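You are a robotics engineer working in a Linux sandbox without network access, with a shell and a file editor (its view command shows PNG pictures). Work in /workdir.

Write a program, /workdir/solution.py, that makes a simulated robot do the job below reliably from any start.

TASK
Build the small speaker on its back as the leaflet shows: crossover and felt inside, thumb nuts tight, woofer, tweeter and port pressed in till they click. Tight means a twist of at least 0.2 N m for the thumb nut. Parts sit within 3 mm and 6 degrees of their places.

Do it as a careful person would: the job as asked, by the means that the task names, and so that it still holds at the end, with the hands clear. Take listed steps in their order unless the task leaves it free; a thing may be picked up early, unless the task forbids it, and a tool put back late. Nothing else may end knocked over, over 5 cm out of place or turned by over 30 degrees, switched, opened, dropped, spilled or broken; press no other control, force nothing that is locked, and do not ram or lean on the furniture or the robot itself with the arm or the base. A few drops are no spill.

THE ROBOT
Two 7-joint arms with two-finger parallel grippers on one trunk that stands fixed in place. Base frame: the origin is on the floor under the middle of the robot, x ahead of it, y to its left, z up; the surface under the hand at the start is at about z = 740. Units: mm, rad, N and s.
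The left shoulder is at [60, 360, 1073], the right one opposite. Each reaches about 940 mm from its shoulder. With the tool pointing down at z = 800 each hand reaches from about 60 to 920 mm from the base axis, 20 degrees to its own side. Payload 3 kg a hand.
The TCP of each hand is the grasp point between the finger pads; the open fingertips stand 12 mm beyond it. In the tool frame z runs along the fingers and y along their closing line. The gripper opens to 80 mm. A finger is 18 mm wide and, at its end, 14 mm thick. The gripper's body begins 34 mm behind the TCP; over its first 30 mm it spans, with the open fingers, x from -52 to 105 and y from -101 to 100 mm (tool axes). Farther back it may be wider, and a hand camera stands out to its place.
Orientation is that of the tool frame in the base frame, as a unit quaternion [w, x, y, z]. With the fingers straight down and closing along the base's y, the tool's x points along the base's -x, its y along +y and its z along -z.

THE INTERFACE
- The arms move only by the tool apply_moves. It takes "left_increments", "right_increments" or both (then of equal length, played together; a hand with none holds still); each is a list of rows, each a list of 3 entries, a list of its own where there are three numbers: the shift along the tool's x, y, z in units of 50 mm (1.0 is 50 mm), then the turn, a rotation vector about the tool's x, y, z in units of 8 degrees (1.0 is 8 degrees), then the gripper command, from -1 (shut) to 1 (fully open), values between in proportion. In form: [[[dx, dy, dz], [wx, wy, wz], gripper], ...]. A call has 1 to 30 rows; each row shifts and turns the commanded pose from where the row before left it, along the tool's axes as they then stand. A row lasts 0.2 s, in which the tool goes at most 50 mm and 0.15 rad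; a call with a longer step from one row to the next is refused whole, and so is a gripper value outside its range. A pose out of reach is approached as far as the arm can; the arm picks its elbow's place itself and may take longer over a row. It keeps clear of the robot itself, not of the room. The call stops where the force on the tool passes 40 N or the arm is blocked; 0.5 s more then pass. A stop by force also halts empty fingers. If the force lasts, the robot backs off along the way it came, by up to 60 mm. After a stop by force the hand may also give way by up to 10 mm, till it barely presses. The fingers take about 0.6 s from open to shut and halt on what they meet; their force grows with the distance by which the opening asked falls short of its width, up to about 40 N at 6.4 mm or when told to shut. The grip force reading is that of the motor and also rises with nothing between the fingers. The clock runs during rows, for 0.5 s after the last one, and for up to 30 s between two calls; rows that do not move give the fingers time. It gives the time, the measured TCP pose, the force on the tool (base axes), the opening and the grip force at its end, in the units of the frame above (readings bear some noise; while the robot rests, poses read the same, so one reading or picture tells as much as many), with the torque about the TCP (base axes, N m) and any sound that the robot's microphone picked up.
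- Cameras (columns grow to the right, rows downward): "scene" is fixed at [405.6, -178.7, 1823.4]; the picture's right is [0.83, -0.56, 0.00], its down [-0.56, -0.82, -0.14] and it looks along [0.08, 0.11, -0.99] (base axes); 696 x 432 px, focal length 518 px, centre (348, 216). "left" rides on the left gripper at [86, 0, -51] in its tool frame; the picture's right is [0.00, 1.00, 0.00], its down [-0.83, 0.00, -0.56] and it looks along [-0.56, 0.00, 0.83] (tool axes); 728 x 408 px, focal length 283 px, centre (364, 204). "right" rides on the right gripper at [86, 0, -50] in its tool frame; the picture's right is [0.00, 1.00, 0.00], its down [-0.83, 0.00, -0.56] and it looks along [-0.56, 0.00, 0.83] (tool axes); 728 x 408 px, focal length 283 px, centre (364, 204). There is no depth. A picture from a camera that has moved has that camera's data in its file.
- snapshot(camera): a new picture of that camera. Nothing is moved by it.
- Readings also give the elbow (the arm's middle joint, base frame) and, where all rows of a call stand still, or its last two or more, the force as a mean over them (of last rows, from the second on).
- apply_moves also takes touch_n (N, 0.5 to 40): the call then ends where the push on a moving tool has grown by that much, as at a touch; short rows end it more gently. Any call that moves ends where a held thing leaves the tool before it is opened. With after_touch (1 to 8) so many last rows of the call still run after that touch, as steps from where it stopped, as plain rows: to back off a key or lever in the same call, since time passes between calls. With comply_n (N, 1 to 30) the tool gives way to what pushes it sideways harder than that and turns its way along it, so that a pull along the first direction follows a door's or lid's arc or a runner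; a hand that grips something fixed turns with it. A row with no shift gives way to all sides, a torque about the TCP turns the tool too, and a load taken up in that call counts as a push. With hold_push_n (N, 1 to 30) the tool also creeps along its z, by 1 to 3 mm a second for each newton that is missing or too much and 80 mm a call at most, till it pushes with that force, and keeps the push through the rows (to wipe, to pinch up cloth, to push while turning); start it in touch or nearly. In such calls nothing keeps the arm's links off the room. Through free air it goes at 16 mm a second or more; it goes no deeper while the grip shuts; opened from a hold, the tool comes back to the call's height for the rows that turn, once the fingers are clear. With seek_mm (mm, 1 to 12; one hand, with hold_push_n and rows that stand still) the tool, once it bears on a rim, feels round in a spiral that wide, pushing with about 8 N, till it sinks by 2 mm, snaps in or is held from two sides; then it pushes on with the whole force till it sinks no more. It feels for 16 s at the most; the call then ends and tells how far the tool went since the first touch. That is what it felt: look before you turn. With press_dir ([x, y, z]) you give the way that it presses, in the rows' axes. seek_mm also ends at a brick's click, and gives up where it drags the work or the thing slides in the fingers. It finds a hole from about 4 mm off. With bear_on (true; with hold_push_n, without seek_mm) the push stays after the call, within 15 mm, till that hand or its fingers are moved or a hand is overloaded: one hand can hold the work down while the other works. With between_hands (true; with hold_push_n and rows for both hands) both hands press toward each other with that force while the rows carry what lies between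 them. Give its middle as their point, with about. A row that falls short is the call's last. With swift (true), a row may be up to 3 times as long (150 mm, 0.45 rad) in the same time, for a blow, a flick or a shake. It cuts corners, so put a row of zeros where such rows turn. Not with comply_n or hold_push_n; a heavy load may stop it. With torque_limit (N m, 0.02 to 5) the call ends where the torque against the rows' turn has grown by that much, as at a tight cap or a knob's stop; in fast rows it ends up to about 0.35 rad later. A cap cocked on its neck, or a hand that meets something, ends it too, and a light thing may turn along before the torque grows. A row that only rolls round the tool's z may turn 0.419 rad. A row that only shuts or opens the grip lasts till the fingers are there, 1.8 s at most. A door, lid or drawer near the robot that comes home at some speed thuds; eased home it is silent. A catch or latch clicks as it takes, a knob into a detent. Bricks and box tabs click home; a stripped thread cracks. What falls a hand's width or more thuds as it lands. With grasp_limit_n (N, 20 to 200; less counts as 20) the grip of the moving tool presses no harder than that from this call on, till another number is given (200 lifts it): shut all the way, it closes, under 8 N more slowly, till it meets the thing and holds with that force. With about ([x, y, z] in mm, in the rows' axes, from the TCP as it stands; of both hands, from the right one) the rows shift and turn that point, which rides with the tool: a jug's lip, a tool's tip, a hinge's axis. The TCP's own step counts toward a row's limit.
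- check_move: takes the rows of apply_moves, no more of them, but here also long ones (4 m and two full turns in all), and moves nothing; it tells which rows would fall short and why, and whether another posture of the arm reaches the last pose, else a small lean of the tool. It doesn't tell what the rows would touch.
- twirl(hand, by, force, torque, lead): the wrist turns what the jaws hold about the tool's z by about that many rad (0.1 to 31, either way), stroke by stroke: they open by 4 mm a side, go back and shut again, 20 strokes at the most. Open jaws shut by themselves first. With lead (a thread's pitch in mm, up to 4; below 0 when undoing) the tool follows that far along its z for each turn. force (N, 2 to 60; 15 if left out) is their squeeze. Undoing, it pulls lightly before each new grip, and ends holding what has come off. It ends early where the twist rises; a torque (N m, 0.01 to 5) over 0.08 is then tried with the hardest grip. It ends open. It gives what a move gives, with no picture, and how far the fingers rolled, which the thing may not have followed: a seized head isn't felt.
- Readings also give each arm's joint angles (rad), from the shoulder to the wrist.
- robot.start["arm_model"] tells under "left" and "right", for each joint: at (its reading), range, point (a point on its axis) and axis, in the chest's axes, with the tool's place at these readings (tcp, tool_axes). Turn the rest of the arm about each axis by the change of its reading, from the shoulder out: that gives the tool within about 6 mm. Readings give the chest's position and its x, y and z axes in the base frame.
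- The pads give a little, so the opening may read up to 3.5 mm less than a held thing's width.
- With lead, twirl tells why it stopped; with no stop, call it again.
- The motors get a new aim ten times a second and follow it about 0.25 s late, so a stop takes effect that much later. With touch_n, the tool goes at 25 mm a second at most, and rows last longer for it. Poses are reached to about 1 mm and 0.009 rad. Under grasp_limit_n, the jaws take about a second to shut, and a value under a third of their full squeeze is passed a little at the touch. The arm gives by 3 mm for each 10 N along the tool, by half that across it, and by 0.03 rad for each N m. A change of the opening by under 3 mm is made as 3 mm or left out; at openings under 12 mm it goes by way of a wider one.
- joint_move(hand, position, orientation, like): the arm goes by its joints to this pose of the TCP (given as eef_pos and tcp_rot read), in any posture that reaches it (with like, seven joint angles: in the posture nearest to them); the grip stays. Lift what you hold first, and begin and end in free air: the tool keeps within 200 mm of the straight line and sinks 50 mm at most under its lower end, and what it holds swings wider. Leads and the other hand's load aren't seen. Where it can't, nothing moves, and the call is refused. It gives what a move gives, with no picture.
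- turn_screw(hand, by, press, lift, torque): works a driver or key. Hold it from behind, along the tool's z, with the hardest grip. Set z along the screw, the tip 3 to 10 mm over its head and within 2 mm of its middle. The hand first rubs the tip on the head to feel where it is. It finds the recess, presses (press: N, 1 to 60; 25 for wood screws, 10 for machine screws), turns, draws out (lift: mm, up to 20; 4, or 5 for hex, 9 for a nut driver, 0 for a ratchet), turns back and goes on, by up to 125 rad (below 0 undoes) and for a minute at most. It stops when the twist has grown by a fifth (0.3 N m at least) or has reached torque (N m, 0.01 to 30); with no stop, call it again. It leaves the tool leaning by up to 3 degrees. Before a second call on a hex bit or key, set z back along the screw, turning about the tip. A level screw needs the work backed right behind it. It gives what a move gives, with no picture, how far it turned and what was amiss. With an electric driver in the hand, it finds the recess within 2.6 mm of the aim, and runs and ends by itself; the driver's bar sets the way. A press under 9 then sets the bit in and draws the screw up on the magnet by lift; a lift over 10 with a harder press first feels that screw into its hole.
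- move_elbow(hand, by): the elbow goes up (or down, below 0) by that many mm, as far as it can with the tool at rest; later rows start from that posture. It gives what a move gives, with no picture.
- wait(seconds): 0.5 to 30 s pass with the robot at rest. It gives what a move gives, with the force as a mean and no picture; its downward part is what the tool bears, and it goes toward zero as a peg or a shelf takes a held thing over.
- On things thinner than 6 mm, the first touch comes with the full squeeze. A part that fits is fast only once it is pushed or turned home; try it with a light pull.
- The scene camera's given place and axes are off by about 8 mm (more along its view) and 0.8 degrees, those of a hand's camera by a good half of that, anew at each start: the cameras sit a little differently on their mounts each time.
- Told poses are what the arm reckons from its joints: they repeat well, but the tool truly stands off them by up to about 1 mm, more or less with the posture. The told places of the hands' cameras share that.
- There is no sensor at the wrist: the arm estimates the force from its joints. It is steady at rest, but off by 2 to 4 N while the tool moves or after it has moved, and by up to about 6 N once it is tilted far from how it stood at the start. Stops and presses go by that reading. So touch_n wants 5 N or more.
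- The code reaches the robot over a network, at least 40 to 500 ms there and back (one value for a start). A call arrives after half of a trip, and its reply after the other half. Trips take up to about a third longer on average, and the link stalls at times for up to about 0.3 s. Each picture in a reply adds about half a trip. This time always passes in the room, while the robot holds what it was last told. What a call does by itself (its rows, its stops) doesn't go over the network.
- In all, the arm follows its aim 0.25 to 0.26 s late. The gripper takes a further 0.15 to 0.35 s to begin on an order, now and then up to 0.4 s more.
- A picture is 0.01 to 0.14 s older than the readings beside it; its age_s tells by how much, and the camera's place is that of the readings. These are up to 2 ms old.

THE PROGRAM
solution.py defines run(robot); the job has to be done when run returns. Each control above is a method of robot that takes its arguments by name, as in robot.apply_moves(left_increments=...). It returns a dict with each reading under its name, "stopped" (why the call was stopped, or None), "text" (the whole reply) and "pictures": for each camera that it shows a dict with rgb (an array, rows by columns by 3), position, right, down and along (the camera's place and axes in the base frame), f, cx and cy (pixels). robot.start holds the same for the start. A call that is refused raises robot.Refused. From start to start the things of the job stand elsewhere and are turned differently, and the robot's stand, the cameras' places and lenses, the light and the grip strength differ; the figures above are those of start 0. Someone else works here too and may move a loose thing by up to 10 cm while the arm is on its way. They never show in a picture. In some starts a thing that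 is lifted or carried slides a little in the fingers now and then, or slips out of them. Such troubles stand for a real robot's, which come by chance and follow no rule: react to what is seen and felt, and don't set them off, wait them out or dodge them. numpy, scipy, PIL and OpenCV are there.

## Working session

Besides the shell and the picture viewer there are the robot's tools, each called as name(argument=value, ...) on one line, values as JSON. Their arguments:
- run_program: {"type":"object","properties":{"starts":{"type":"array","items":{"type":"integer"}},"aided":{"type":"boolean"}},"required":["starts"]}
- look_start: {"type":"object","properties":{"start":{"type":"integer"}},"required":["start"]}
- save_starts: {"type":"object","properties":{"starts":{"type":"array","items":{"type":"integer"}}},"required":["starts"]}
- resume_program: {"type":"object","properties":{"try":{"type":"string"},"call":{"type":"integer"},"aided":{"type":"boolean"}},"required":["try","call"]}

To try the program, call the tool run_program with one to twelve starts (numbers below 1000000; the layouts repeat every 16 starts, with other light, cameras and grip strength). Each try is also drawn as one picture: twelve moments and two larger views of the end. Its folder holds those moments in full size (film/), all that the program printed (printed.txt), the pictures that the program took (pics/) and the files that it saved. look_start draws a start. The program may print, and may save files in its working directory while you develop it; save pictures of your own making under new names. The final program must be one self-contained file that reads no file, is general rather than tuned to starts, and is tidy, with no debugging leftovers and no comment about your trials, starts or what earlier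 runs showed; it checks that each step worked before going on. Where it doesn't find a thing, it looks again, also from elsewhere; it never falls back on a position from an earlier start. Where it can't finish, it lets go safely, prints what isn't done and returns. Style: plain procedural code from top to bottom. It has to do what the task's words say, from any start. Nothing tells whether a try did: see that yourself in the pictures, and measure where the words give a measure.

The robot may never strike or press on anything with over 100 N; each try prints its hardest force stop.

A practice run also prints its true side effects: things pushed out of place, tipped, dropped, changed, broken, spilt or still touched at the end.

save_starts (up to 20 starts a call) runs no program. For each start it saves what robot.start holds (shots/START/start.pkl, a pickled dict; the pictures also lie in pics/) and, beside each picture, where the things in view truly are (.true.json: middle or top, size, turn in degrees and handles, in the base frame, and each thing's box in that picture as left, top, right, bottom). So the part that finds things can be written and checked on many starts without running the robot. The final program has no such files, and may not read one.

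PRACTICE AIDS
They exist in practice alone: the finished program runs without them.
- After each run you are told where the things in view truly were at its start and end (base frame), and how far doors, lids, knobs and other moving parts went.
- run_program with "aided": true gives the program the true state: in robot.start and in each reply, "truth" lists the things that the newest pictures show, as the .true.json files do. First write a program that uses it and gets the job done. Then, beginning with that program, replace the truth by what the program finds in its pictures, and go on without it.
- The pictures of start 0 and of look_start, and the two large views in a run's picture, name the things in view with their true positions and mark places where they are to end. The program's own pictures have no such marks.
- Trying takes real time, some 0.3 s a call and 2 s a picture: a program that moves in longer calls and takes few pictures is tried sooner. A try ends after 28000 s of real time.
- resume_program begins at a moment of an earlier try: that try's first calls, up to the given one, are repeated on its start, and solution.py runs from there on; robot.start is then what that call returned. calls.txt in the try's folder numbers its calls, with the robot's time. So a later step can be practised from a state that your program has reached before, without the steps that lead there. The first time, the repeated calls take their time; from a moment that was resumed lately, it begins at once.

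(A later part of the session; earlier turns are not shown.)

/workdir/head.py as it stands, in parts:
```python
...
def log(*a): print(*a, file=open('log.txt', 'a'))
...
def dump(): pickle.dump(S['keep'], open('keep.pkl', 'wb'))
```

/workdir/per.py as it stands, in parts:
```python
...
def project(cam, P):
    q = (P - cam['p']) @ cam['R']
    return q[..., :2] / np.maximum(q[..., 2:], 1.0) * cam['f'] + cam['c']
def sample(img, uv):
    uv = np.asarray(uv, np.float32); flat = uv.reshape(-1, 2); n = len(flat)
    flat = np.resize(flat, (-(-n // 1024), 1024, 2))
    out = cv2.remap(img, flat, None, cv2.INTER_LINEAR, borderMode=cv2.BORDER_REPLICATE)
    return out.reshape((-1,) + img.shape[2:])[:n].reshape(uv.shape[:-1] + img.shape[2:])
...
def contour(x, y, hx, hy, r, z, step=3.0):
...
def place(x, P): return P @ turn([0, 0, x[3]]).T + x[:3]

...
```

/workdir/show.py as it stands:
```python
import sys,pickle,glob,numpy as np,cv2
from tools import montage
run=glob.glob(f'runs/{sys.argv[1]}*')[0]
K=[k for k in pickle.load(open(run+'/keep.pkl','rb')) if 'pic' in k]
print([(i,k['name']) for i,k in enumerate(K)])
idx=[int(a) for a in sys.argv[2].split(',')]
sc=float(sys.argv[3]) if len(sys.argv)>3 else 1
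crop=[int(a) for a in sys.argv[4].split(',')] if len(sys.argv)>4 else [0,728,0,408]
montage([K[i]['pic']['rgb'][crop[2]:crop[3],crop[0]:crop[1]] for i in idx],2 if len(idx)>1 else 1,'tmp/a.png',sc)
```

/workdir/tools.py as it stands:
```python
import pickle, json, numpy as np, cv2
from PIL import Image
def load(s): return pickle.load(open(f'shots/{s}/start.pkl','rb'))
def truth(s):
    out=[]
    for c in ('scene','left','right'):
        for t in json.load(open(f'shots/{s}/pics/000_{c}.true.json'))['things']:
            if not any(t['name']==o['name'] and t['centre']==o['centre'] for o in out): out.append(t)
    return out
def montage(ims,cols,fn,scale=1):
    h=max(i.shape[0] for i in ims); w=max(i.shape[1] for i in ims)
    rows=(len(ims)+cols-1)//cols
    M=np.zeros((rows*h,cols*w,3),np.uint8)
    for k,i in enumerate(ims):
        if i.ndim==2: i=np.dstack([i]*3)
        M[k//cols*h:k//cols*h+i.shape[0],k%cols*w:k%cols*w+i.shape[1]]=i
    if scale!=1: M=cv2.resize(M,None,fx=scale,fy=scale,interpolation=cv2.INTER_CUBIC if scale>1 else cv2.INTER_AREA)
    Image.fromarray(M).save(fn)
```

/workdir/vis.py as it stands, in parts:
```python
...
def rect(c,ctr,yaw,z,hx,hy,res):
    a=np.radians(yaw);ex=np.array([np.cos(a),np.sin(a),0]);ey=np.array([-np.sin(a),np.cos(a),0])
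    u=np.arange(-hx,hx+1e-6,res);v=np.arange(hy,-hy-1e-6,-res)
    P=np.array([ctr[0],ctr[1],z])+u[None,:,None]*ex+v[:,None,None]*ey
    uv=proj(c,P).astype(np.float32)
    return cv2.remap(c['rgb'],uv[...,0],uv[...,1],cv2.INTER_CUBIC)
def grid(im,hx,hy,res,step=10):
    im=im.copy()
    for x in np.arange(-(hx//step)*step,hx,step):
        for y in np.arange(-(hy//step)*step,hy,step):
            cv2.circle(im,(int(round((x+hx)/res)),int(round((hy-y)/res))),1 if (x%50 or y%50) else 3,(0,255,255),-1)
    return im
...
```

```bash
cd /workdir; cat runs/020*/printed.txt | cut -c1-200; python show.py 020 3,4,6,7,10,14,17,21
```

```text
pick port 0 12.0 stretch 406
  seen [ 0.27 -0.85 -0.01  0.  ] [-0.37 -0.8  -0.07 -0.81]
  grip [428.1 -43.6 782.8  -0.1   0.1   0.2] F [0.7, -0.8, -0.8] T [0.02, 0.05, 0.16] w 29.1 45.1 t 97.1 None ["right joints allow a turn about the tool's z of: [2.094, -5.061]"]
  held [  0.06   1.06 -42.53] 70.23113215472657 w 29.1 [1]
  truth [('port', [[678.0, -211.0, 832.0, 76.0]], [1])]
touch [ 678.6 -211.2  843.3   -0.1    0.1    0.2] F [0.0, -2.0, 1.0] T [0.17, 0.01, 0.27] w 29.1 44.6 t 104.5 stopped in row 10 (right hand): the force on the tool changed by as much as was asked; the
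  truth [('port', [[678.0, -211.0, 800.0, 76.0]], [1])]
    [ 678.7 -211.1  843.1] [-0.9, -2.3, 4.1] None []
    [ 678.7 -211.2  843. ] [-0.4, -1.3, 5.6] None []
    [ 678.8 -211.1  842.9] [-2.8, -2.4, 8.9] None []
    [ 678.8 -211.1  842.8] [-2.9, -1.8, 11.3] None []
    [ 678.9 -211.1  842.5] [-3.7, -2.1, 13.4] None []
    [ 678.3 -210.9  841.5] [-6.0, -1.7, 15.9] None ['heard: snap']
    [ 678.4 -210.9  841.5] [-7.9, -3.6, 18.2] None []
    [ 678.4 -210.9  841.5] [-7.5, -2.6, 21.3] None []
    [ 678.4 -210.9  841.5] [-8.3, -2.9, 23.2] None []
  truth [('port', [[678.0, -211.0, 799.0, 76.0]], [0])]
  truth [('port', [[678.0, -211.0, 799.0, 76.0]], [0]), ('cabinet', [[666.0, -210.0, 740.0, -90.0]], [0])]
pick woofer 0 12.0 stretch 612
  seen [ 0.52 -0.15 -0.    0.  ] [ 0.06 -0.05 -0.01 -5.18]
  grip [627.8  38.6 783.1   0.1  -0.2  -0. ] F [0.4, -0.9, 0.1] T [0.0, 0.11, 0.13] w 56.4 45.4 t 126.0 None ["right joints allow a turn about the tool's z of: [1.92, -4.712]"]
  held [ -0.86  -0.18 -44.04] 54.65957378070618 w 56.4 [0]
  truth [('woofer', [[622.0, -211.0, 832.0, 58.0]], [0])]
touch [ 622.4 -211.   841.     0.1   -0.2   -0. ] F [-1.6, 0.4, -1.5] T [-0.11, -0.1, 0.23] w 56.4 45.0 t 134.0 stopped in row 11 (right hand): the force on the tool changed by as much as was asked; t
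  truth [('woofer', [[623.0, -211.0, 798.0, 58.0]], [0])]
    [ 622.4 -211.   841. ] [-1.7, 0.2, 0.9] None []
    [ 622.5 -211.   840.9] [-2.9, -0.2, 5.5] None []
    [ 622.5 -211.   840.9] [-3.9, -0.5, 7.6] None []
    [ 622.6 -210.9  840.8] [-4.9, -0.7, 10.0] None []
    [ 622.7 -210.9  840.7] [-6.3, -1.2, 13.7] None []
    [ 622.9 -210.8  840.6] [-7.5, -1.8, 16.1] None []
    [ 623.  -210.8  840.3] [-7.2, -0.7, 19.3] None []
    [ 622.5 -211.1  839.6] [-9.5, -3.4, 20.9] None ['heard: snap']
    [ 622.6 -211.1  839.4] [-10.1, -3.5, 22.7] None []
  truth [('woofer', [[623.0, -211.0, 797.0, 58.0]], [0])]
  truth [('woofer', [[622.0, -211.0, 797.0, 58.0]], [0]), ('cabinet', [[666.0, -210.0, 740.0, -90.0]], [0])]
pick tweeter 0 12.0 stretch 683
  seen [ 1.37 -0.75  0.01  0.  ] [ 0.1  -0.99  1.32  0.09]
  grip [718.8  27.5 768.    0.2   0.1   0.1] F [-0.3, -0.2, 0.1] T [0.06, -0.03, -0.05] w 40.5 44.8 t 154.9 None ["right joints allow a turn about the tool's z of: [1.745, -4.538]"]
  held [ -2.38  -0.3  -24.94] 140.61361213928018 w 40.5 [0]
  truth [('tweeter', [[725.0, -211.0, 829.0, 140.0]], [0])]
touch [ 725.6 -211.2  840.3   -0.1    0.1   -0.1] F [-0.8, -0.3, 0.2] T [0.04, 0.16, -0.05] w 40.5 44.6 t 161.3 stopped in row 6 (right hand): the force on the tool changed by as much as was asked; th
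  truth [('tweeter', [[725.0, -211.0, 812.0, 140.0]], [0])]
    [ 725.7 -211.2  840.2] [-5.3, -1.2, 3.0] None []
    [ 725.8 -211.2  840.2] [-7.4, -1.7, 6.6] None []
    [ 725.8 -211.1  840.1] [-8.5, -1.9, 8.5] None []
    [ 725.8 -211.2  840.1] [-7.7, -1.0, 11.4] None []
    [ 725.8 -211.1  840.1] [-8.7, -1.1, 13.3] None []
    [ 725.8 -211.1  840. ] [-10.4, -1.6, 16.9] None []
    [ 725.9 -211.1  840. ] [-11.1, -1.8, 18.5] None []
    [ 725.5 -210.9  839.2] [-11.6, -2.9, 19.9] None ['heard: snap']
    [ 725.6 -210.9  839.2] [-15.1, -3.6, 22.7] None []
  truth [('tweeter', [[725.0, -211.0, 811.0, 140.0]], [0])]
  truth [('tweeter', [[725.0, -211.0, 811.0, 140.0]], [0]), ('cabinet', [[666.0, -210.0, 740.0, -90.0]], [0])]
[(0, 'x'), (1, 'port'), (2, 'port'), (3, 'port held'), (4, 'over'), (5, 'in'), (6, 'in'), (7, 'after'), (8, 'woofer'), (9, 'woofer'), (10, 'woofer held'), (11, 'over'), (12, 'in'), (13, 'in'), (14, 'after'), (15, 'tweeter'), (16, 'tweeter'), (17, 'tweeter held'), (18, 'over'), (19, 'in'), (20, 'in'), (21, 'after')]
```

View /workdir/tmp/a.png

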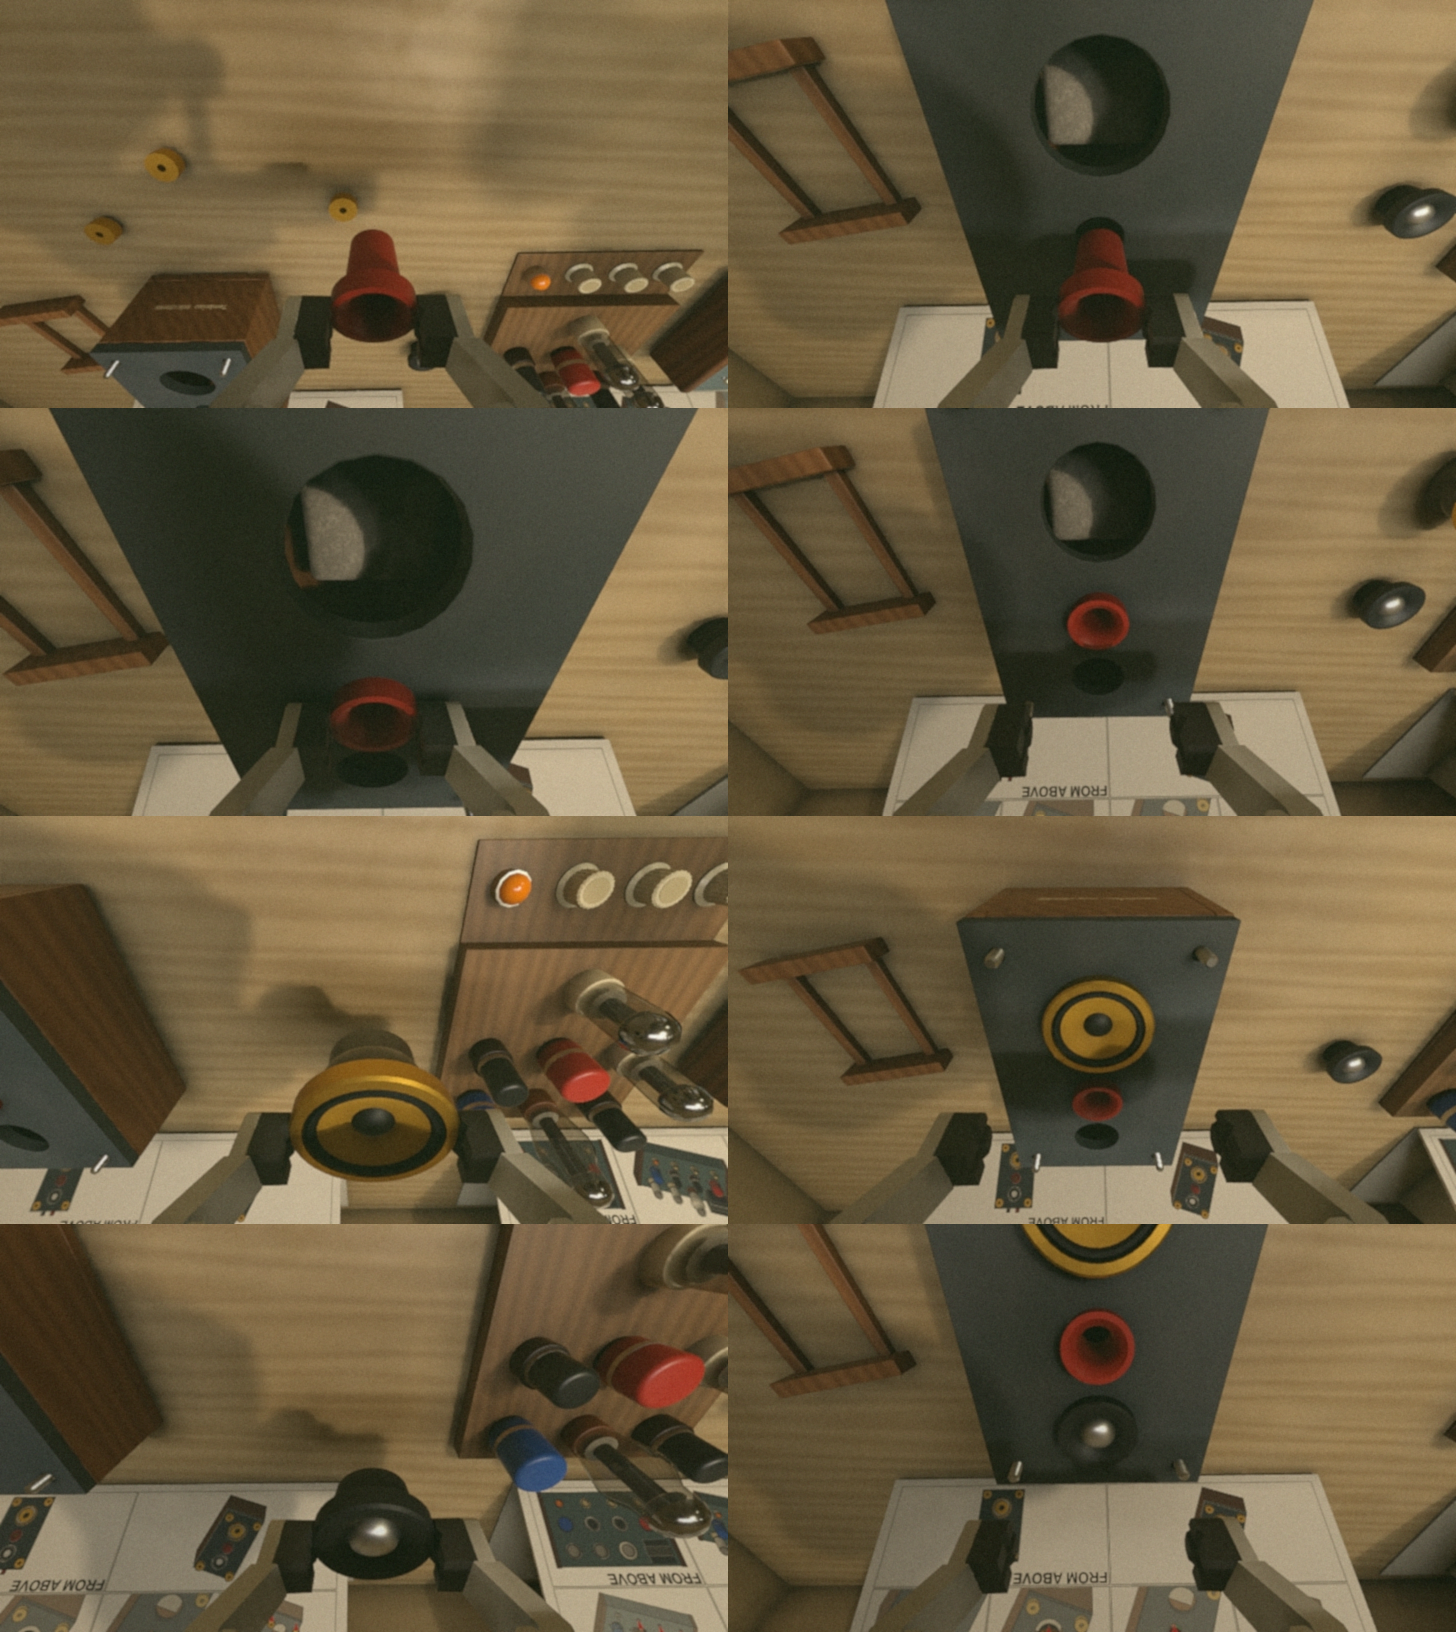

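```bash
cd /workdir
python - <<'E'
from vis import *; from tools import *; import per,data
ims=[]
for s in (19,23):
    K,T,_=data.get(s)
    ims+=[k['pic']['rgb'] for k in K if k['name'] in ('survey',)]
montage(ims,3,'tmp/a.png',0.9)
E
```

```text
(no output)
```

View /workdir/tmp/a.png

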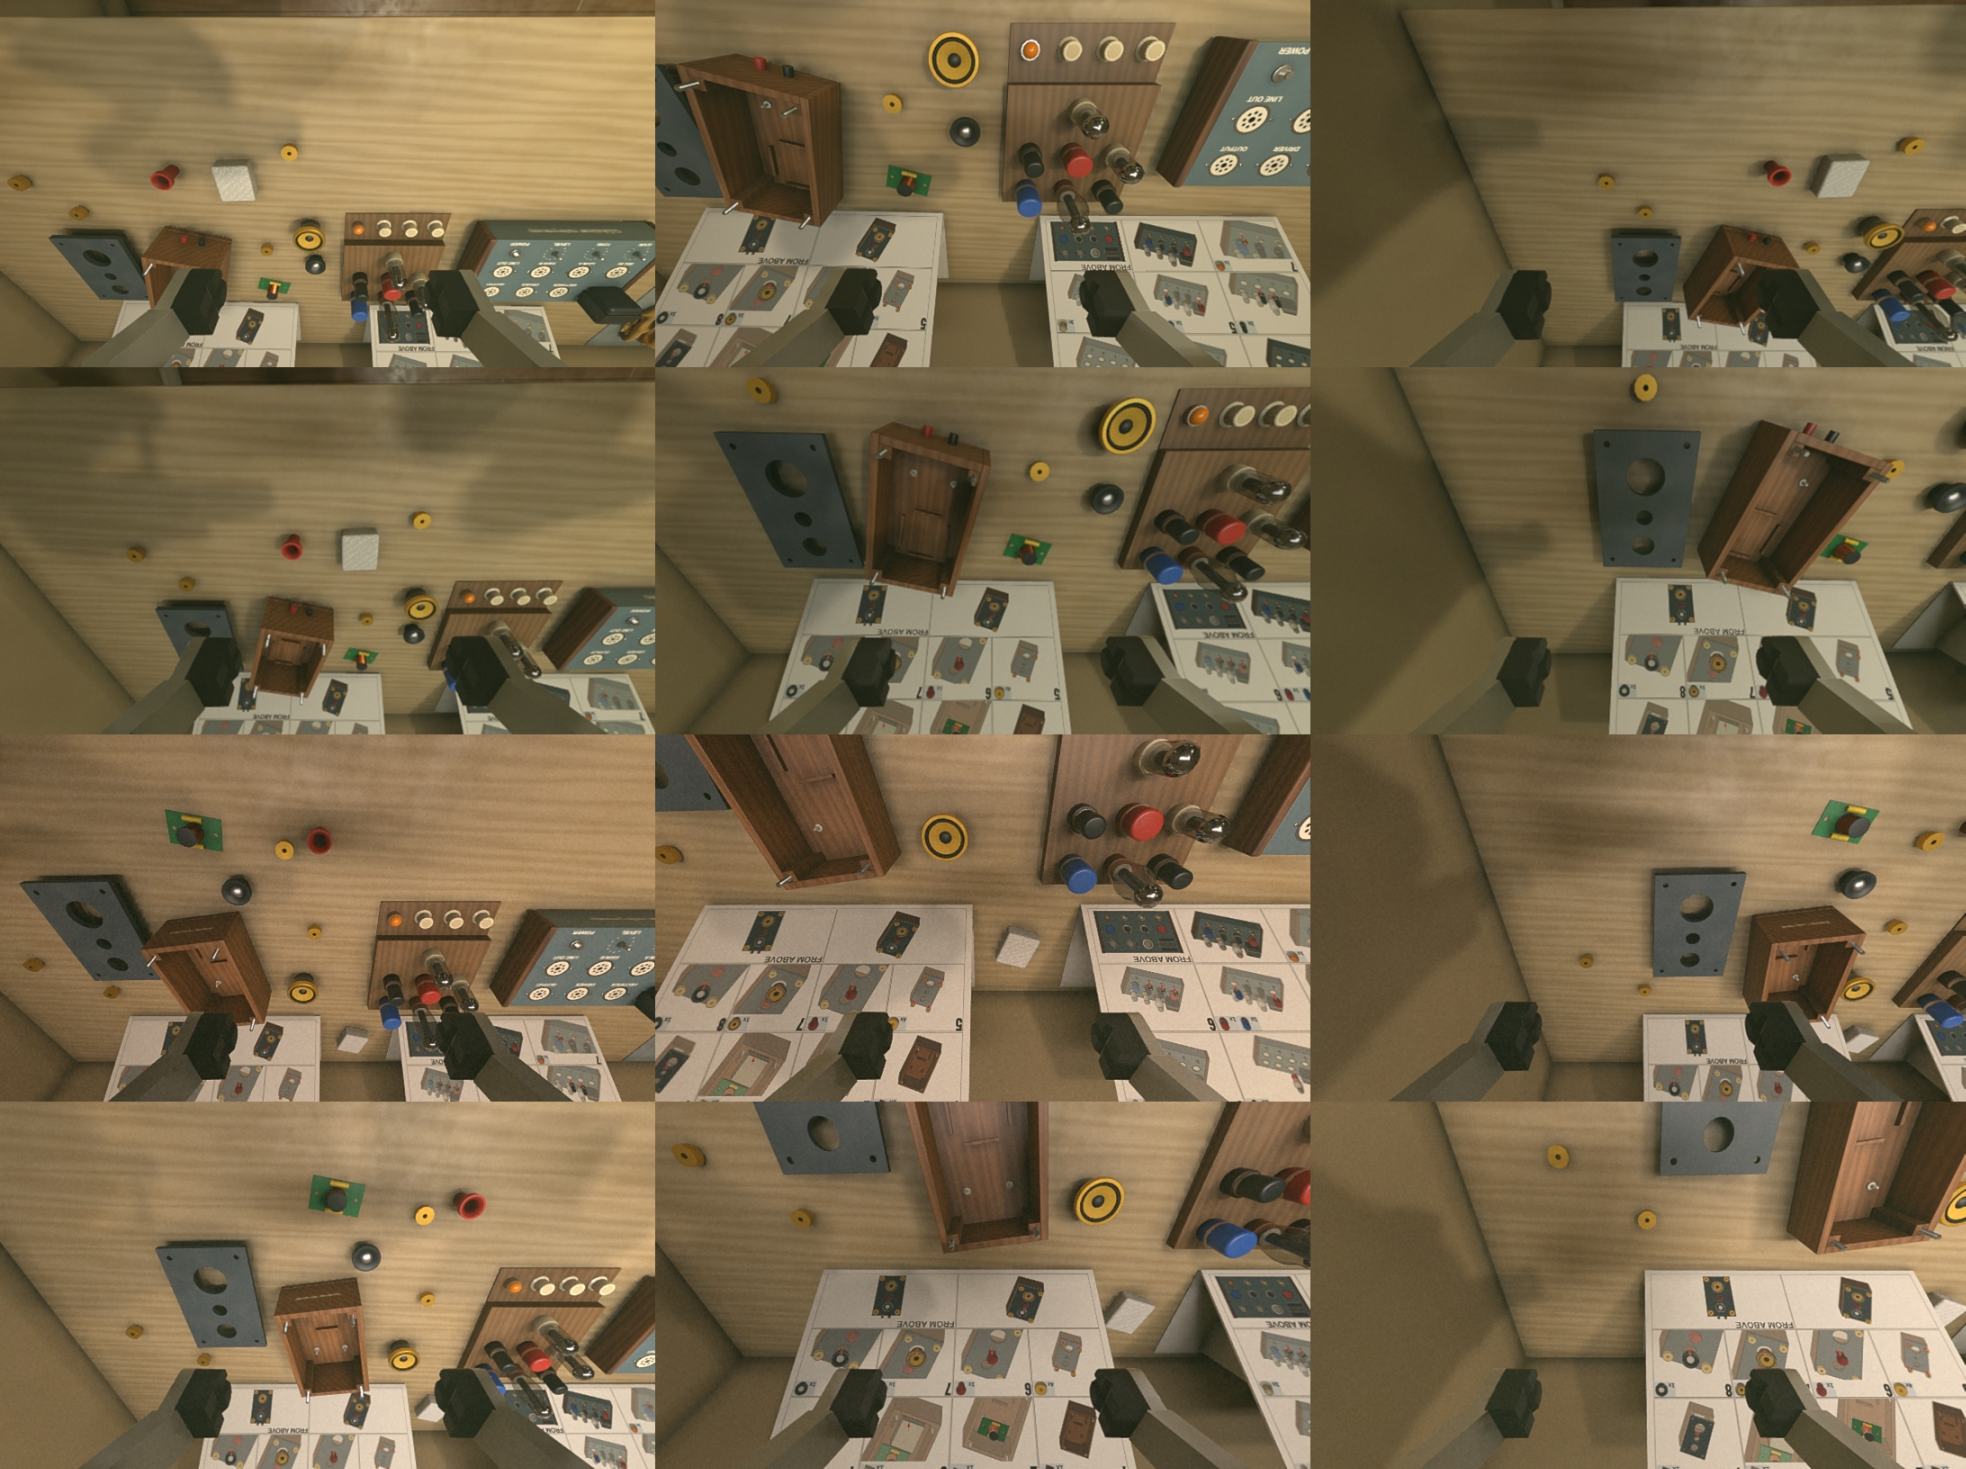

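```bash
cd /workdir && export OMP_NUM_THREADS=1 && cat > tmp/t5.py <<'E'
import sys; sys.path.insert(0,'.')
from vis import *; from tools import *; import per,data
SP={'nut':[(0,0,0,0,7.5,14)],'port':[(0,0,0,0,13.5,36)],'woofer':[(0,0,0,0,26.5,38),(0,0,0,0,22,38),(0,0,0,0,14,33)],'tweeter':[(0,0,0,0,17,23),(0,0,0,0,2,22)],'felt':[(0,0,0,0,18,26)],'crossover':[(29,14,0,0,2,1.6),(0,0,0,0,6,28)],'baffle':[(40,30,0,0,10,9)],'cabinet':[(0,0,58,94,0,78),(0,0,0,0,20,12)]}
def feat(img):
    L=np.log(img+6); return np.stack([L[...,0]-L[...,1],L[...,2]-L[...,1],L.mean(-1)],-1)
D={}
G=np.stack(np.meshgrid(np.arange(380,800,10.),np.arange(-430,150,10.),[740.]),-1).reshape(-1,3)
for s in range(16,32):
    K,T,TT=data.get(s); tabs={}
    for h in ('left','right'):
        tt=[]
        for k in K:
            if k['name']!='survey' or k['hand']!=h: continue
            c=k['cam'];uv=per.project(c,G);ok=per.sample(c['open'],uv)>.99
            tt.append(np.median(feat(per.sample(c['img'],uv[ok])),0))
        tabs[h]=np.median(tt,0)
        if s<20: print(s,h,np.round(tt,2).tolist())
    lf=[t for t in TT if t['name']=='leaflet'][0]['centre']
    for k in K:
        if k['hand']=='scene': continue
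        c=k['cam']
        items=[(n,j,per.place(x,per.contour(*sp)[0])) for n,x in T for j,sp in enumerate(SP[n])]+[('table',0,p[None]) for p in G[::37]]+[('leaflet',0,np.array([[lf[0]-96.5+14,lf[1]+y,770] for y in range(-200,200,20)]))]
        for n,j,P in items:
            uv=per.project(c,P)
            if per.sample(c['open'],uv).min()<.99 or np.linalg.norm(P[0]-c['p'])>520: continue
            D.setdefault((n,j),[]).append(np.median(feat(per.sample(c['img'],uv)),0)-tabs[k['hand']])
for k,v in D.items():
    print(k,len(v),' | '.join(str(np.percentile(np.array(v)[:,i],[3,15,50,85,97])) for i in range(3)))
import pickle;pickle.dump(D,open('tmp/D.pkl','wb'))
im=np.full((800,1500,3),255,np.uint8)
col=dict(nut=(255,180,0),port=(255,0,0),woofer=(150,150,0),tweeter=(0,0,0),felt=(255,0,255),crossover=(0,180,0),baffle=(0,0,255),cabinet=(130,60,0),table=(190,190,190),leaflet=(0,200,200))
for (n,j),v in sorted(D.items(),key=lambda kv:kv[0][0]!='table'):
    if j: continue
    for a,b,l in v:
        cv2.circle(im,(int(400+a*300),int(330-b*300)),2,col[n],-1); cv2.circle(im,(int(1200+l*200),int(330-b*300)),2,col[n],-1)
Image.fromarray(im).save('tmp/a.png')
E
python tmp/t5.py
```

```text
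16 left [[0.18000000715255737, -0.3700000047683716, 4.699999809265137], [0.17000000178813934, -0.36000001430511475, 4.579999923706055]]
16 right [[0.17000000178813934, -0.3400000035762787, 4.78000020980835], [0.17000000178813934, -0.3499999940395355, 4.639999866485596], [0.1599999964237213, -0.3100000023841858, 4.539999961853027], [0.1599999964237213, -0.33000001311302185, 4.409999847412109]]
17 left [[0.18000000715255737, -0.36000001430511475, 4.860000133514404], [0.18000000715255737, -0.3499999940395355, 4.78000020980835]]
17 right [[0.18000000715255737, -0.36000001430511475, 4.880000114440918], [0.18000000715255737, -0.36000001430511475, 4.789999961853027], [0.18000000715255737, -0.3499999940395355, 4.550000190734863], [0.17000000178813934, -0.3499999940395355, 4.460000038146973]]
18 left [[0.1599999964237213, -0.3700000047683716, 4.659999847412109], [0.17000000178813934, -0.3700000047683716, 4.579999923706055]]
18 right [[0.14000000059604645, -0.3499999940395355, 4.809999942779541], [0.15000000596046448, -0.36000001430511475, 4.769999980926514], [0.14000000059604645, -0.3400000035762787, 4.690000057220459], [0.15000000596046448, -0.36000001430511475, 4.570000171661377]]
19 left [[0.1599999964237213, -0.36000001430511475, 4.789999961853027], [0.1599999964237213, -0.36000001430511475, 4.610000133514404]]
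19 right [[0.12999999523162842, -0.3499999940395355, 4.679999828338623], [0.12999999523162842, -0.36000001430511475, 4.630000114440918], [0.12999999523162842, -0.3499999940395355, 4.389999866485596], [0.11999999731779099, -0.33000001311302185, 4.420000076293945]]
('cabinet', 1) 240 [0.02 0.09 0.13 0.16 0.18] | [-0.21 -0.17 -0.11 -0.05  0.03] | [-0.82 -0.67 -0.41 -0.11  0.  ]
('crossover', 0) 179 [-0.85 -0.82 -0.71 -0.39  0.13] | [-0.27 -0.25 -0.21 -0.08  0.06] | [-0.82 -0.59 -0.29 -0.13  0.04]
('crossover', 1) 169 [-0.26 -0.22 -0.18 -0.16  0.1 ] | [-0.13  0.07  0.17  0.2   0.22] | [-0.87 -0.73 -0.48 -0.31 -0.1 ]
('tweeter', 0) 201 [-0.28 -0.23 -0.19 -0.17 -0.13] | [0.01 0.09 0.15 0.18 0.19] | [-0.99 -0.74 -0.54 -0.41 -0.34]
('tweeter', 1) 225 [-0.16 -0.13 -0.11 -0.08 -0.05] | [0.03 0.15 0.24 0.28 0.31] | [-0.28  0.02  0.39  0.72  0.84]
('port', 0) 152 [0.38 0.51 0.62 0.69 0.74] | [-0.05 -0.02  0.03  0.09  0.15] | [-0.67 -0.4  -0.16 -0.04  0.05]
('nut', 0) 678 [0.02 0.09 0.11 0.12 0.13] | [-0.61 -0.59 -0.56 -0.5  -0.15] | [-0.65 -0.31 -0.06  0.21  0.48]
('table', 0) 11690 [-0.24 -0.1  -0.    0.08  0.16] | [-0.23 -0.13 -0.01  0.05  0.23] | [-0.92 -0.61 -0.06  0.26  0.41]
('felt', 0) 220 [-0.11 -0.1  -0.09 -0.08 -0.01] | [-0.1   0.15  0.2   0.21  0.22] | [-0.79  0.16  0.53  0.68  0.75]
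('woofer', 0) 158 [0.04 0.06 0.08 0.1  0.12] | [-0.56 -0.54 -0.44 -0.34 -0.2 ] | [-0.34 -0.17  0.02  0.23  0.38]
('woofer', 1) 164 [-0.26 -0.23 -0.04  0.03  0.08] | [-0.47 -0.34 -0.16  0.09  0.13] | [-1.   -0.82 -0.62 -0.43 -0.17]
('woofer', 2) 192 [0.07 0.08 0.09 0.1  0.11] | [-0.62 -0.6  -0.57 -0.53 -0.47] | [-0.53 -0.14  0.13  0.3   0.33]
('baffle', 0) 176 [-0.24 -0.23 -0.21 -0.2  -0.19] | [0.1  0.14 0.21 0.23 0.25] | [-0.68 -0.54 -0.39 -0.24 -0.16]
('cabinet', 0) 49 [0.13 0.14 0.16 0.16 0.17] | [-0.11 -0.1  -0.08 -0.06 -0.05] | [-0.31 -0.26 -0.12 -0.02  0.02]
('leaflet', 0) 53 [-0.1  -0.09 -0.09 -0.08 -0.08] | [0.12 0.17 0.18 0.19 0.2 ] | [-0.05  0.21  0.39  0.55  0.62]
```

View /workdir/tmp/a.png

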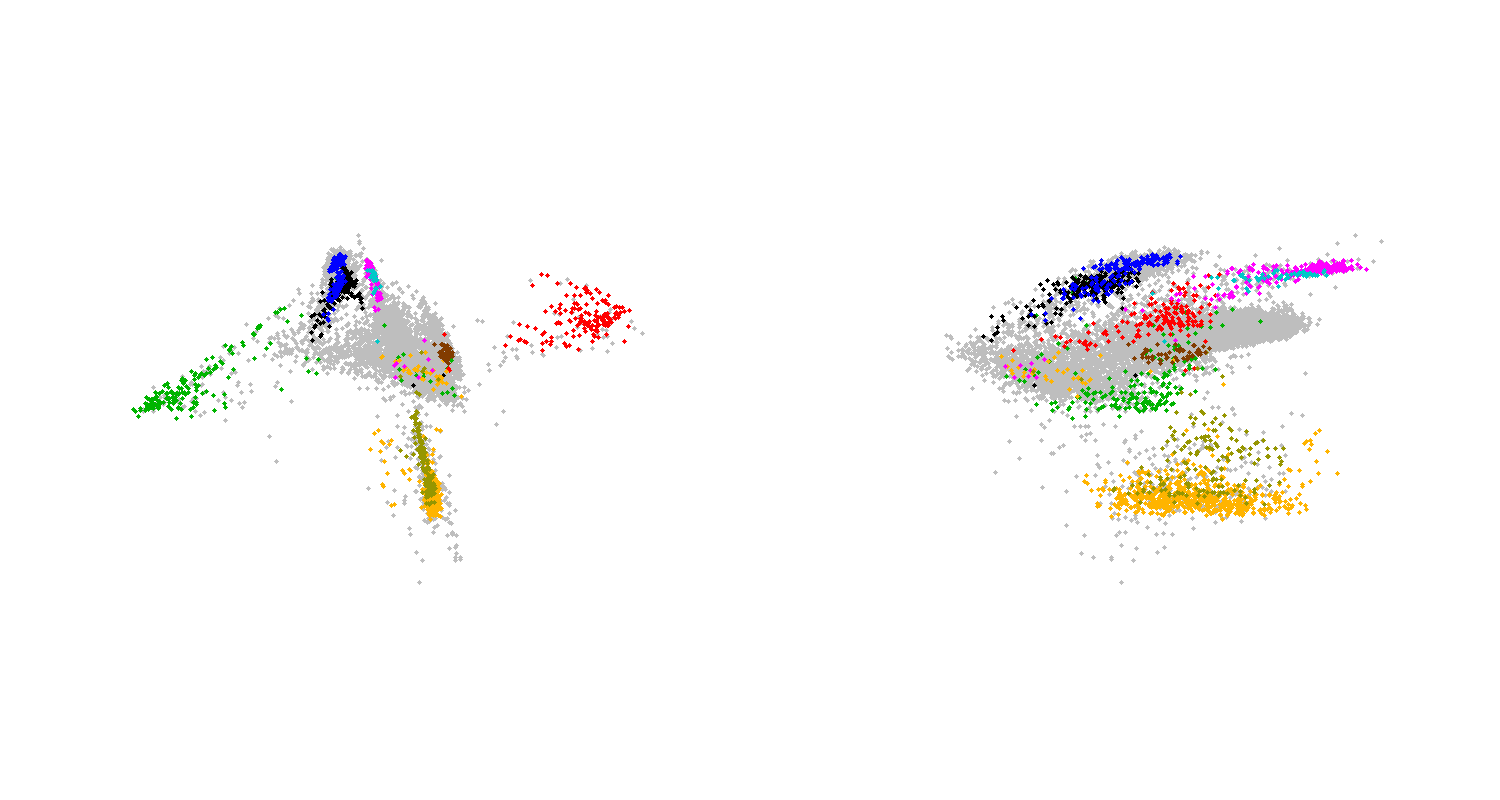

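```bash
cd /workdir && export OMP_NUM_THREADS=1 && python - <<'E'
from vis import *; from tools import *; import per,data
for s in (23,28,29,22):
    K,T,TT=data.get(s)
    print(s)
    for t in TT:
        if t['name'] not in data.NAME and (s==23 or t['name'] in ('leaflet','lamp lens') or 'rack' in t['name']): print('  ',t['name'],t['centre'],t['size'],t['yaw'],t['tilt'],t['foot_top_z'])
ims=[]
for s in (23,28,29,22):
    K,T,TT=data.get(s)
    c=[k['cam'] for k in K if k['name']=='survey'][1]
    ims.append(grid(rect(c,[850,150],-90,740,250,200,0.6),250,200,.6,50))
montage(ims,2,'tmp/a.png')
E
```

```text
23
   lamp lens [572.0, 234.0, 754.0] [22.0, 22.0, 20.0] -90.0 0 [744.0, 764.0]
   baffle rest [574.0, -236.0, 751.0] [100.0, 121.0, 22.0] -89.0 0 [740.0, 762.0]
   control knob [572.0, 281.0, 754.0] [27.0, 26.0, 20.0] -90.0 0 [744.0, 764.0]
   short glass valve [641.0, 305.0, 788.0] [32.0, 32.0, 84.0] -90.0 0 [746.0, 829.0]
   control knob [572.0, 328.0, 754.0] [27.0, 26.0, 20.0] -90.0 0 [744.0, 764.0]
   transformer module [765.0, 245.0, 780.0] [35.0, 35.0, 68.0] -90.0 0 [746.0, 814.0]
   metal valve [703.0, 245.0, 779.0] [32.0, 32.0, 66.0] -90.0 0 [746.0, 812.0]
   tall glass valve [765.0, 305.0, 802.0] [43.0, 43.0, 112.0] -90.0 0 [746.0, 858.0]
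   transformer module [703.0, 305.0, 775.0] [35.0, 35.0, 58.0] -90.0 0 [746.0, 804.0]
   control knob [572.0, 375.0, 754.0] [27.0, 26.0, 20.0] -90.0 0 [744.0, 764.0]
   leaflet [934.0, -100.0, 873.0] [420.0, 193.0, 265.0] -90.0 0 [740.0, 1005.0]
   metal valve [765.0, 365.0, 779.0] [32.0, 32.0, 66.0] -90.0 0 [746.0, 812.0]
28
   lamp lens [572.0, 184.0, 754.0] [22.0, 22.0, 20.0] -90.0 0 [744.0, 764.0]
   leaflet [927.0, -143.0, 873.0] [420.0, 193.0, 265.0] -88.0 0 [740.0, 1005.0]
   valve rack [670.0, 255.0, 750.0] [190.0, 250.0, 20.0] -90.0 0 [740.0, 760.0]
29
   lamp lens [572.0, 234.0, 754.0] [22.0, 22.0, 20.0] -90.0 0 [744.0, 764.0]
   leaflet [934.0, -100.0, 873.0] [420.0, 193.0, 265.0] -90.0 0 [740.0, 1005.0]
22
   lamp lens [672.0, 234.0, 754.0] [22.0, 22.0, 20.0] -90.0 0 [744.0, 764.0]
   leaflet [1034.0, -100.0, 873.0] [420.0, 193.0, 265.0] -90.0 0 [740.0, 1005.0]
```

View /workdir/tmp/a.png

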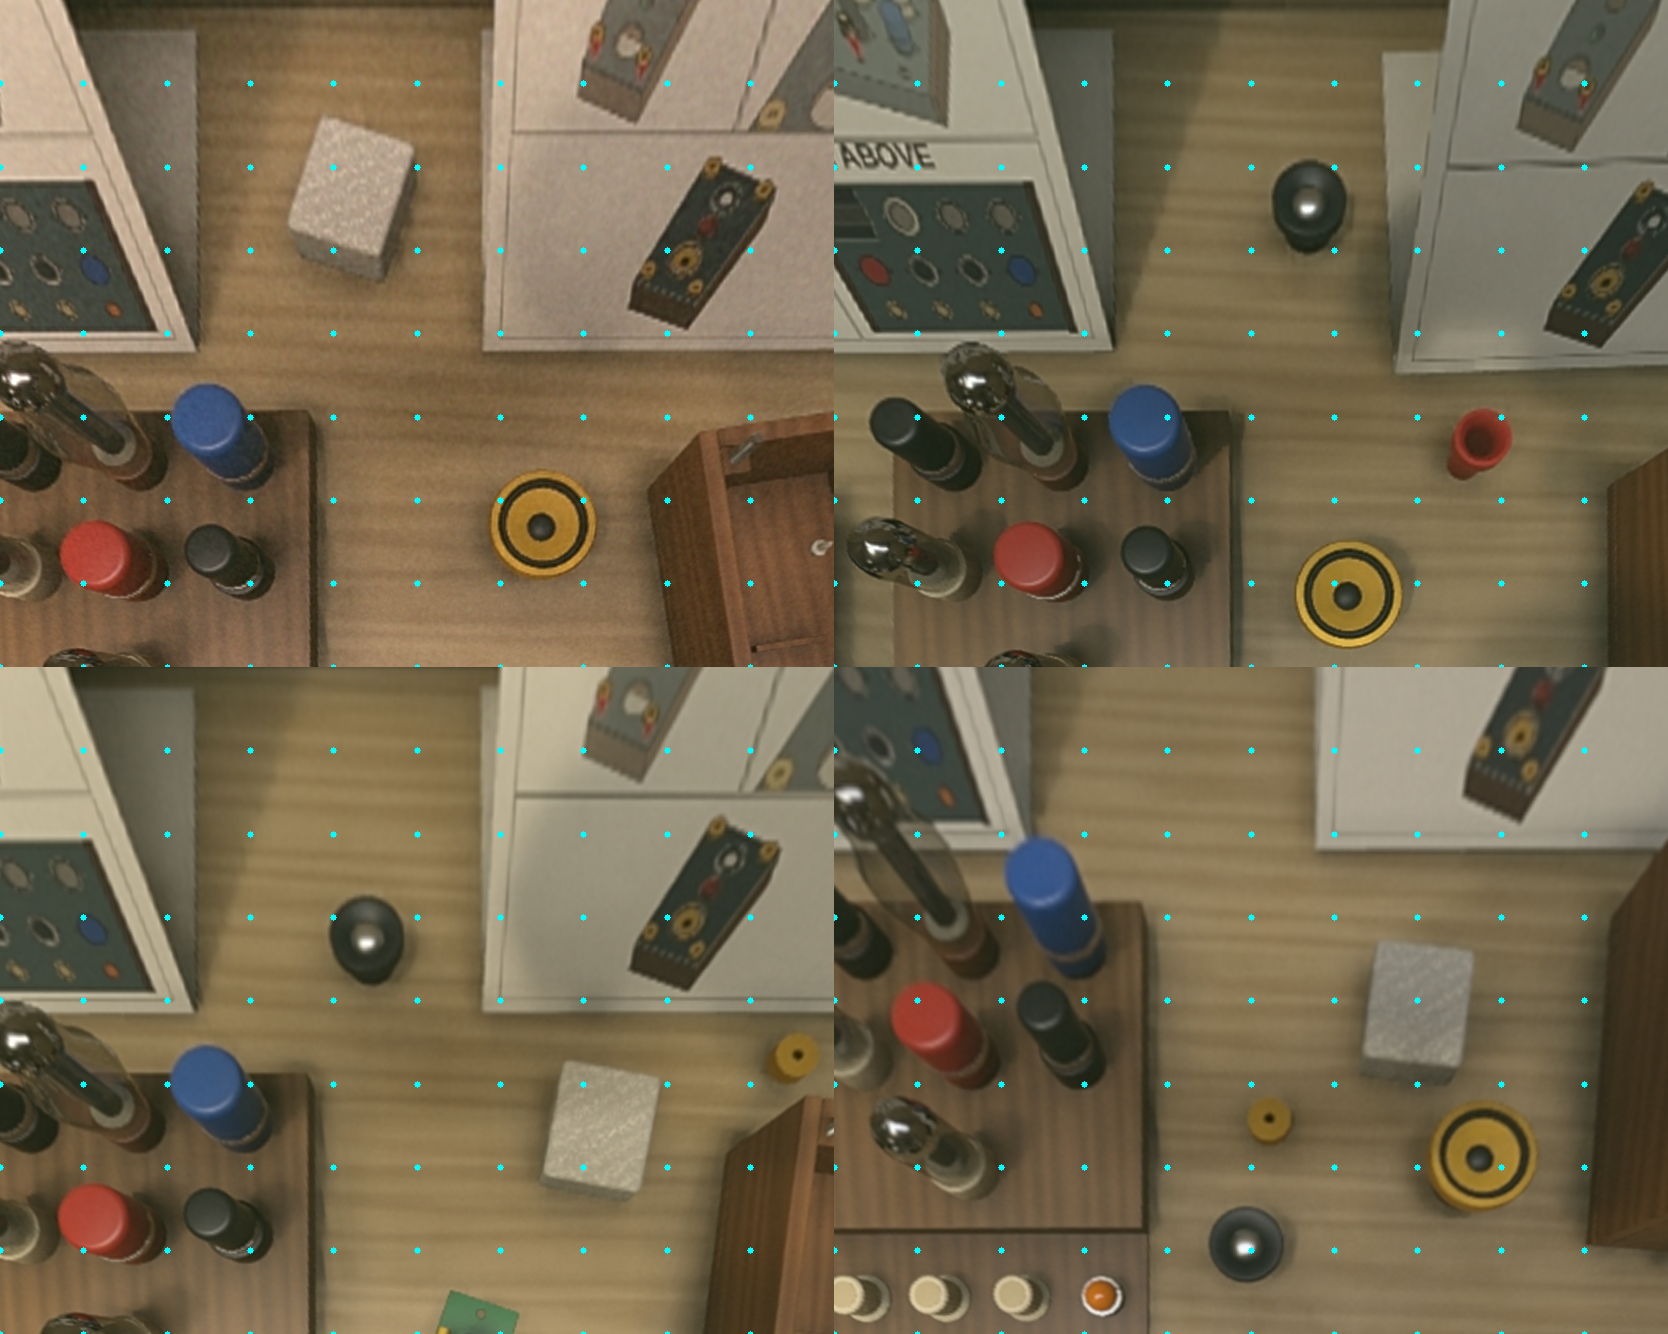

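```bash
cd /workdir && export OMP_NUM_THREADS=1
python - <<'E'
from vis import *; from tools import *; import per,data
for s in range(16,32):
    K,T,TT=data.get(s)
    o=[]
    for h in ('left','right'):
        I=np.array([cv2.GaussianBlur(k['cam']['img'],(0,0),1.5)[5:-5,5:-5] for k in K if k['name']=='survey' and k['hand']==h]).reshape(-1,3)
        I2=np.array([cv2.GaussianBlur(k['cam']['img'],(0,0),1.5)[5:-5,5:-5] for k in K if k['hand']==h]).reshape(-1,3)
        o+=[np.percentile(I,0.1,axis=0).round(),np.percentile(I2,0.01,axis=0).round(),np.median(I,0).round()]
    print(s,*o)
E
```

```text
16 [35. 40. 25.] [33. 36. 21.] [137. 117.  81.] [32. 36. 22.] [24. 32. 20.] [114.  96.  67.]
17 [33. 38. 24.] [28. 29. 17.] [154. 131.  95.] [30. 35. 20.] [23. 30. 17.] [126. 105.  70.]
18 [31. 36. 22.] [27. 30. 18.] [134. 115.  81.] [34. 39. 23.] [24. 32. 19.] [126. 108.  74.]
19 [34. 37. 21.] [28. 34. 19.] [132. 116.  82.] [28. 31. 18.] [19. 25. 14.] [102.  89.  58.]
20 [29. 34. 21.] [23. 29. 17.] [113.  99.  70.] [35. 38. 22.] [26. 32. 18.] [119. 100.  66.]
21 [32. 35. 21.] [28. 32. 18.] [132. 108.  76.] [31. 36. 22.] [24. 31. 18.] [115.  97.  68.]
22 [30. 36. 22.] [25. 32. 20.] [121. 108.  79.] [33. 40. 24.] [24. 35. 21.] [119. 104.  71.]
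23 [31. 34. 20.] [26. 31. 17.] [131. 108.  77.] [33. 37. 22.] [24. 32. 19.] [123. 103.  75.]
24 [29. 34. 20.] [26. 30. 18.] [111.  98.  70.] [37. 42. 27.] [28. 37. 23.] [131. 110.  77.]
25 [29. 35. 22.] [26. 33. 19.] [115. 103.  77.] [31. 35. 22.] [23. 31. 19.] [107.  93.  66.]
26 [35. 41. 27.] [28. 32. 20.] [135. 118.  89.] [34. 38. 24.] [25. 34. 21.] [122. 105.  75.]
27 [34. 37. 22.] [30. 33. 19.] [142. 120.  89.] [37. 40. 25.] [27. 36. 22.] [136. 117.  85.]
28 [30. 37. 24.] [25. 34. 21.] [115. 105.  78.] [31. 34. 21.] [26. 32. 19.] [116.  98.  67.]
29 [33. 39. 24.] [27. 34. 20.] [136. 119.  84.] [25. 28. 15.] [19. 26. 14.] [100.  84.  57.]
30 [30. 35. 21.] [26. 29. 17.] [126. 113.  88.] [36. 39. 22.] [28. 34. 19.] [134. 111.  79.]
31 [33. 42. 29.] [25. 34. 24.] [122. 122. 100.] [30. 36. 23.] [23. 32. 20.] [109.  96.  70.]
```

```bash
cd /workdir && export OMP_NUM_THREADS=1 && python - <<'E'
s=open('tmp/t5.py').read()
s=s.replace("L=np.log(img+6);","L=np.log(np.maximum(img-BL,0)+8);")
s=s.replace("        tt=[]\n","        tt=[];BL=BLS[h]=np.percentile(np.array([k['cam']['img'][::2,::2] for k in K if k['name']=='survey' and k['hand']==h]).reshape(-1,3),0.2,axis=0)*0.85\n").replace("tabs={}","tabs={};BLS={}")
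s=s.replace("        c=k['cam']\n        items","        c=k['cam'];BL=BLS[k['hand']]\n        items").replace("if s<20: print","if s<0: print")
open('tmp/t5.py','w').write(s)
E
python tmp/t5.py
```

```text
('cabinet', 1) 240 [0.16 0.22 0.26 0.31 0.35] | [-0.25 -0.18 -0.1  -0.02  0.06] | [-1.27 -1.01 -0.58 -0.15  0.01]
('crossover', 0) 179 [-1.26 -1.19 -1.04 -0.49  0.34] | [-0.36 -0.33 -0.26 -0.07  0.09] | [-1.29 -0.88 -0.4  -0.17  0.05]
('crossover', 1) 169 [-0.3  -0.24 -0.19 -0.17  0.31] | [-0.09  0.27  0.32  0.35  0.38] | [-1.39 -1.1  -0.69 -0.42 -0.13]
('tweeter', 0) 201 [-0.33 -0.24 -0.19 -0.17 -0.1 ] | [0.22 0.28 0.31 0.34 0.36] | [-1.62 -1.14 -0.79 -0.58 -0.46]
('tweeter', 1) 225 [-0.21 -0.18 -0.14 -0.09 -0.02] | [0.07 0.2  0.25 0.29 0.31] | [-0.37  0.03  0.49  0.86  1.  ]
('port', 0) 152 [0.61 0.8  0.92 1.03 1.09] | [0.04 0.08 0.12 0.19 0.25] | [-1.05 -0.62 -0.25 -0.08  0.04]
('nut', 0) 678 [0.05 0.09 0.13 0.18 0.3 ] | [-0.86 -0.81 -0.76 -0.68 -0.12] | [-0.98 -0.45 -0.1   0.26  0.58]
('table', 0) 11690 [-0.28 -0.07  0.    0.23  0.34] | [-0.29 -0.1  -0.01  0.11  0.35] | [-1.5  -0.91 -0.07  0.33  0.51]
('felt', 0) 220 [-0.16 -0.14 -0.13 -0.1   0.23] | [-0.01  0.16  0.2   0.22  0.23] | [-1.24  0.21  0.65  0.82  0.9 ]
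('woofer', 0) 158 [0.04 0.06 0.09 0.14 0.18] | [-0.8  -0.73 -0.58 -0.45 -0.25] | [-0.5  -0.24  0.03  0.28  0.48]
('woofer', 1) 164 [-0.29 -0.22  0.04  0.12  0.17] | [-0.74 -0.5  -0.16  0.3   0.36] | [-1.68 -1.29 -0.9  -0.61 -0.23]
('woofer', 2) 192 [0.05 0.08 0.09 0.13 0.2 ] | [-0.86 -0.83 -0.75 -0.69 -0.63] | [-0.77 -0.21  0.16  0.37  0.41]
('baffle', 0) 176 [-0.27 -0.26 -0.24 -0.22 -0.2 ] | [0.24 0.3  0.34 0.37 0.39] | [-1.   -0.77 -0.56 -0.32 -0.22]
('cabinet', 0) 49 [0.2  0.22 0.24 0.26 0.28] | [-0.11 -0.1  -0.08 -0.06 -0.04] | [-0.43 -0.35 -0.16 -0.03  0.03]
('leaflet', 0) 53 [-0.14 -0.13 -0.12 -0.11 -0.09] | [0.16 0.17 0.18 0.2  0.21] | [-0.07  0.26  0.5   0.67  0.75]
```

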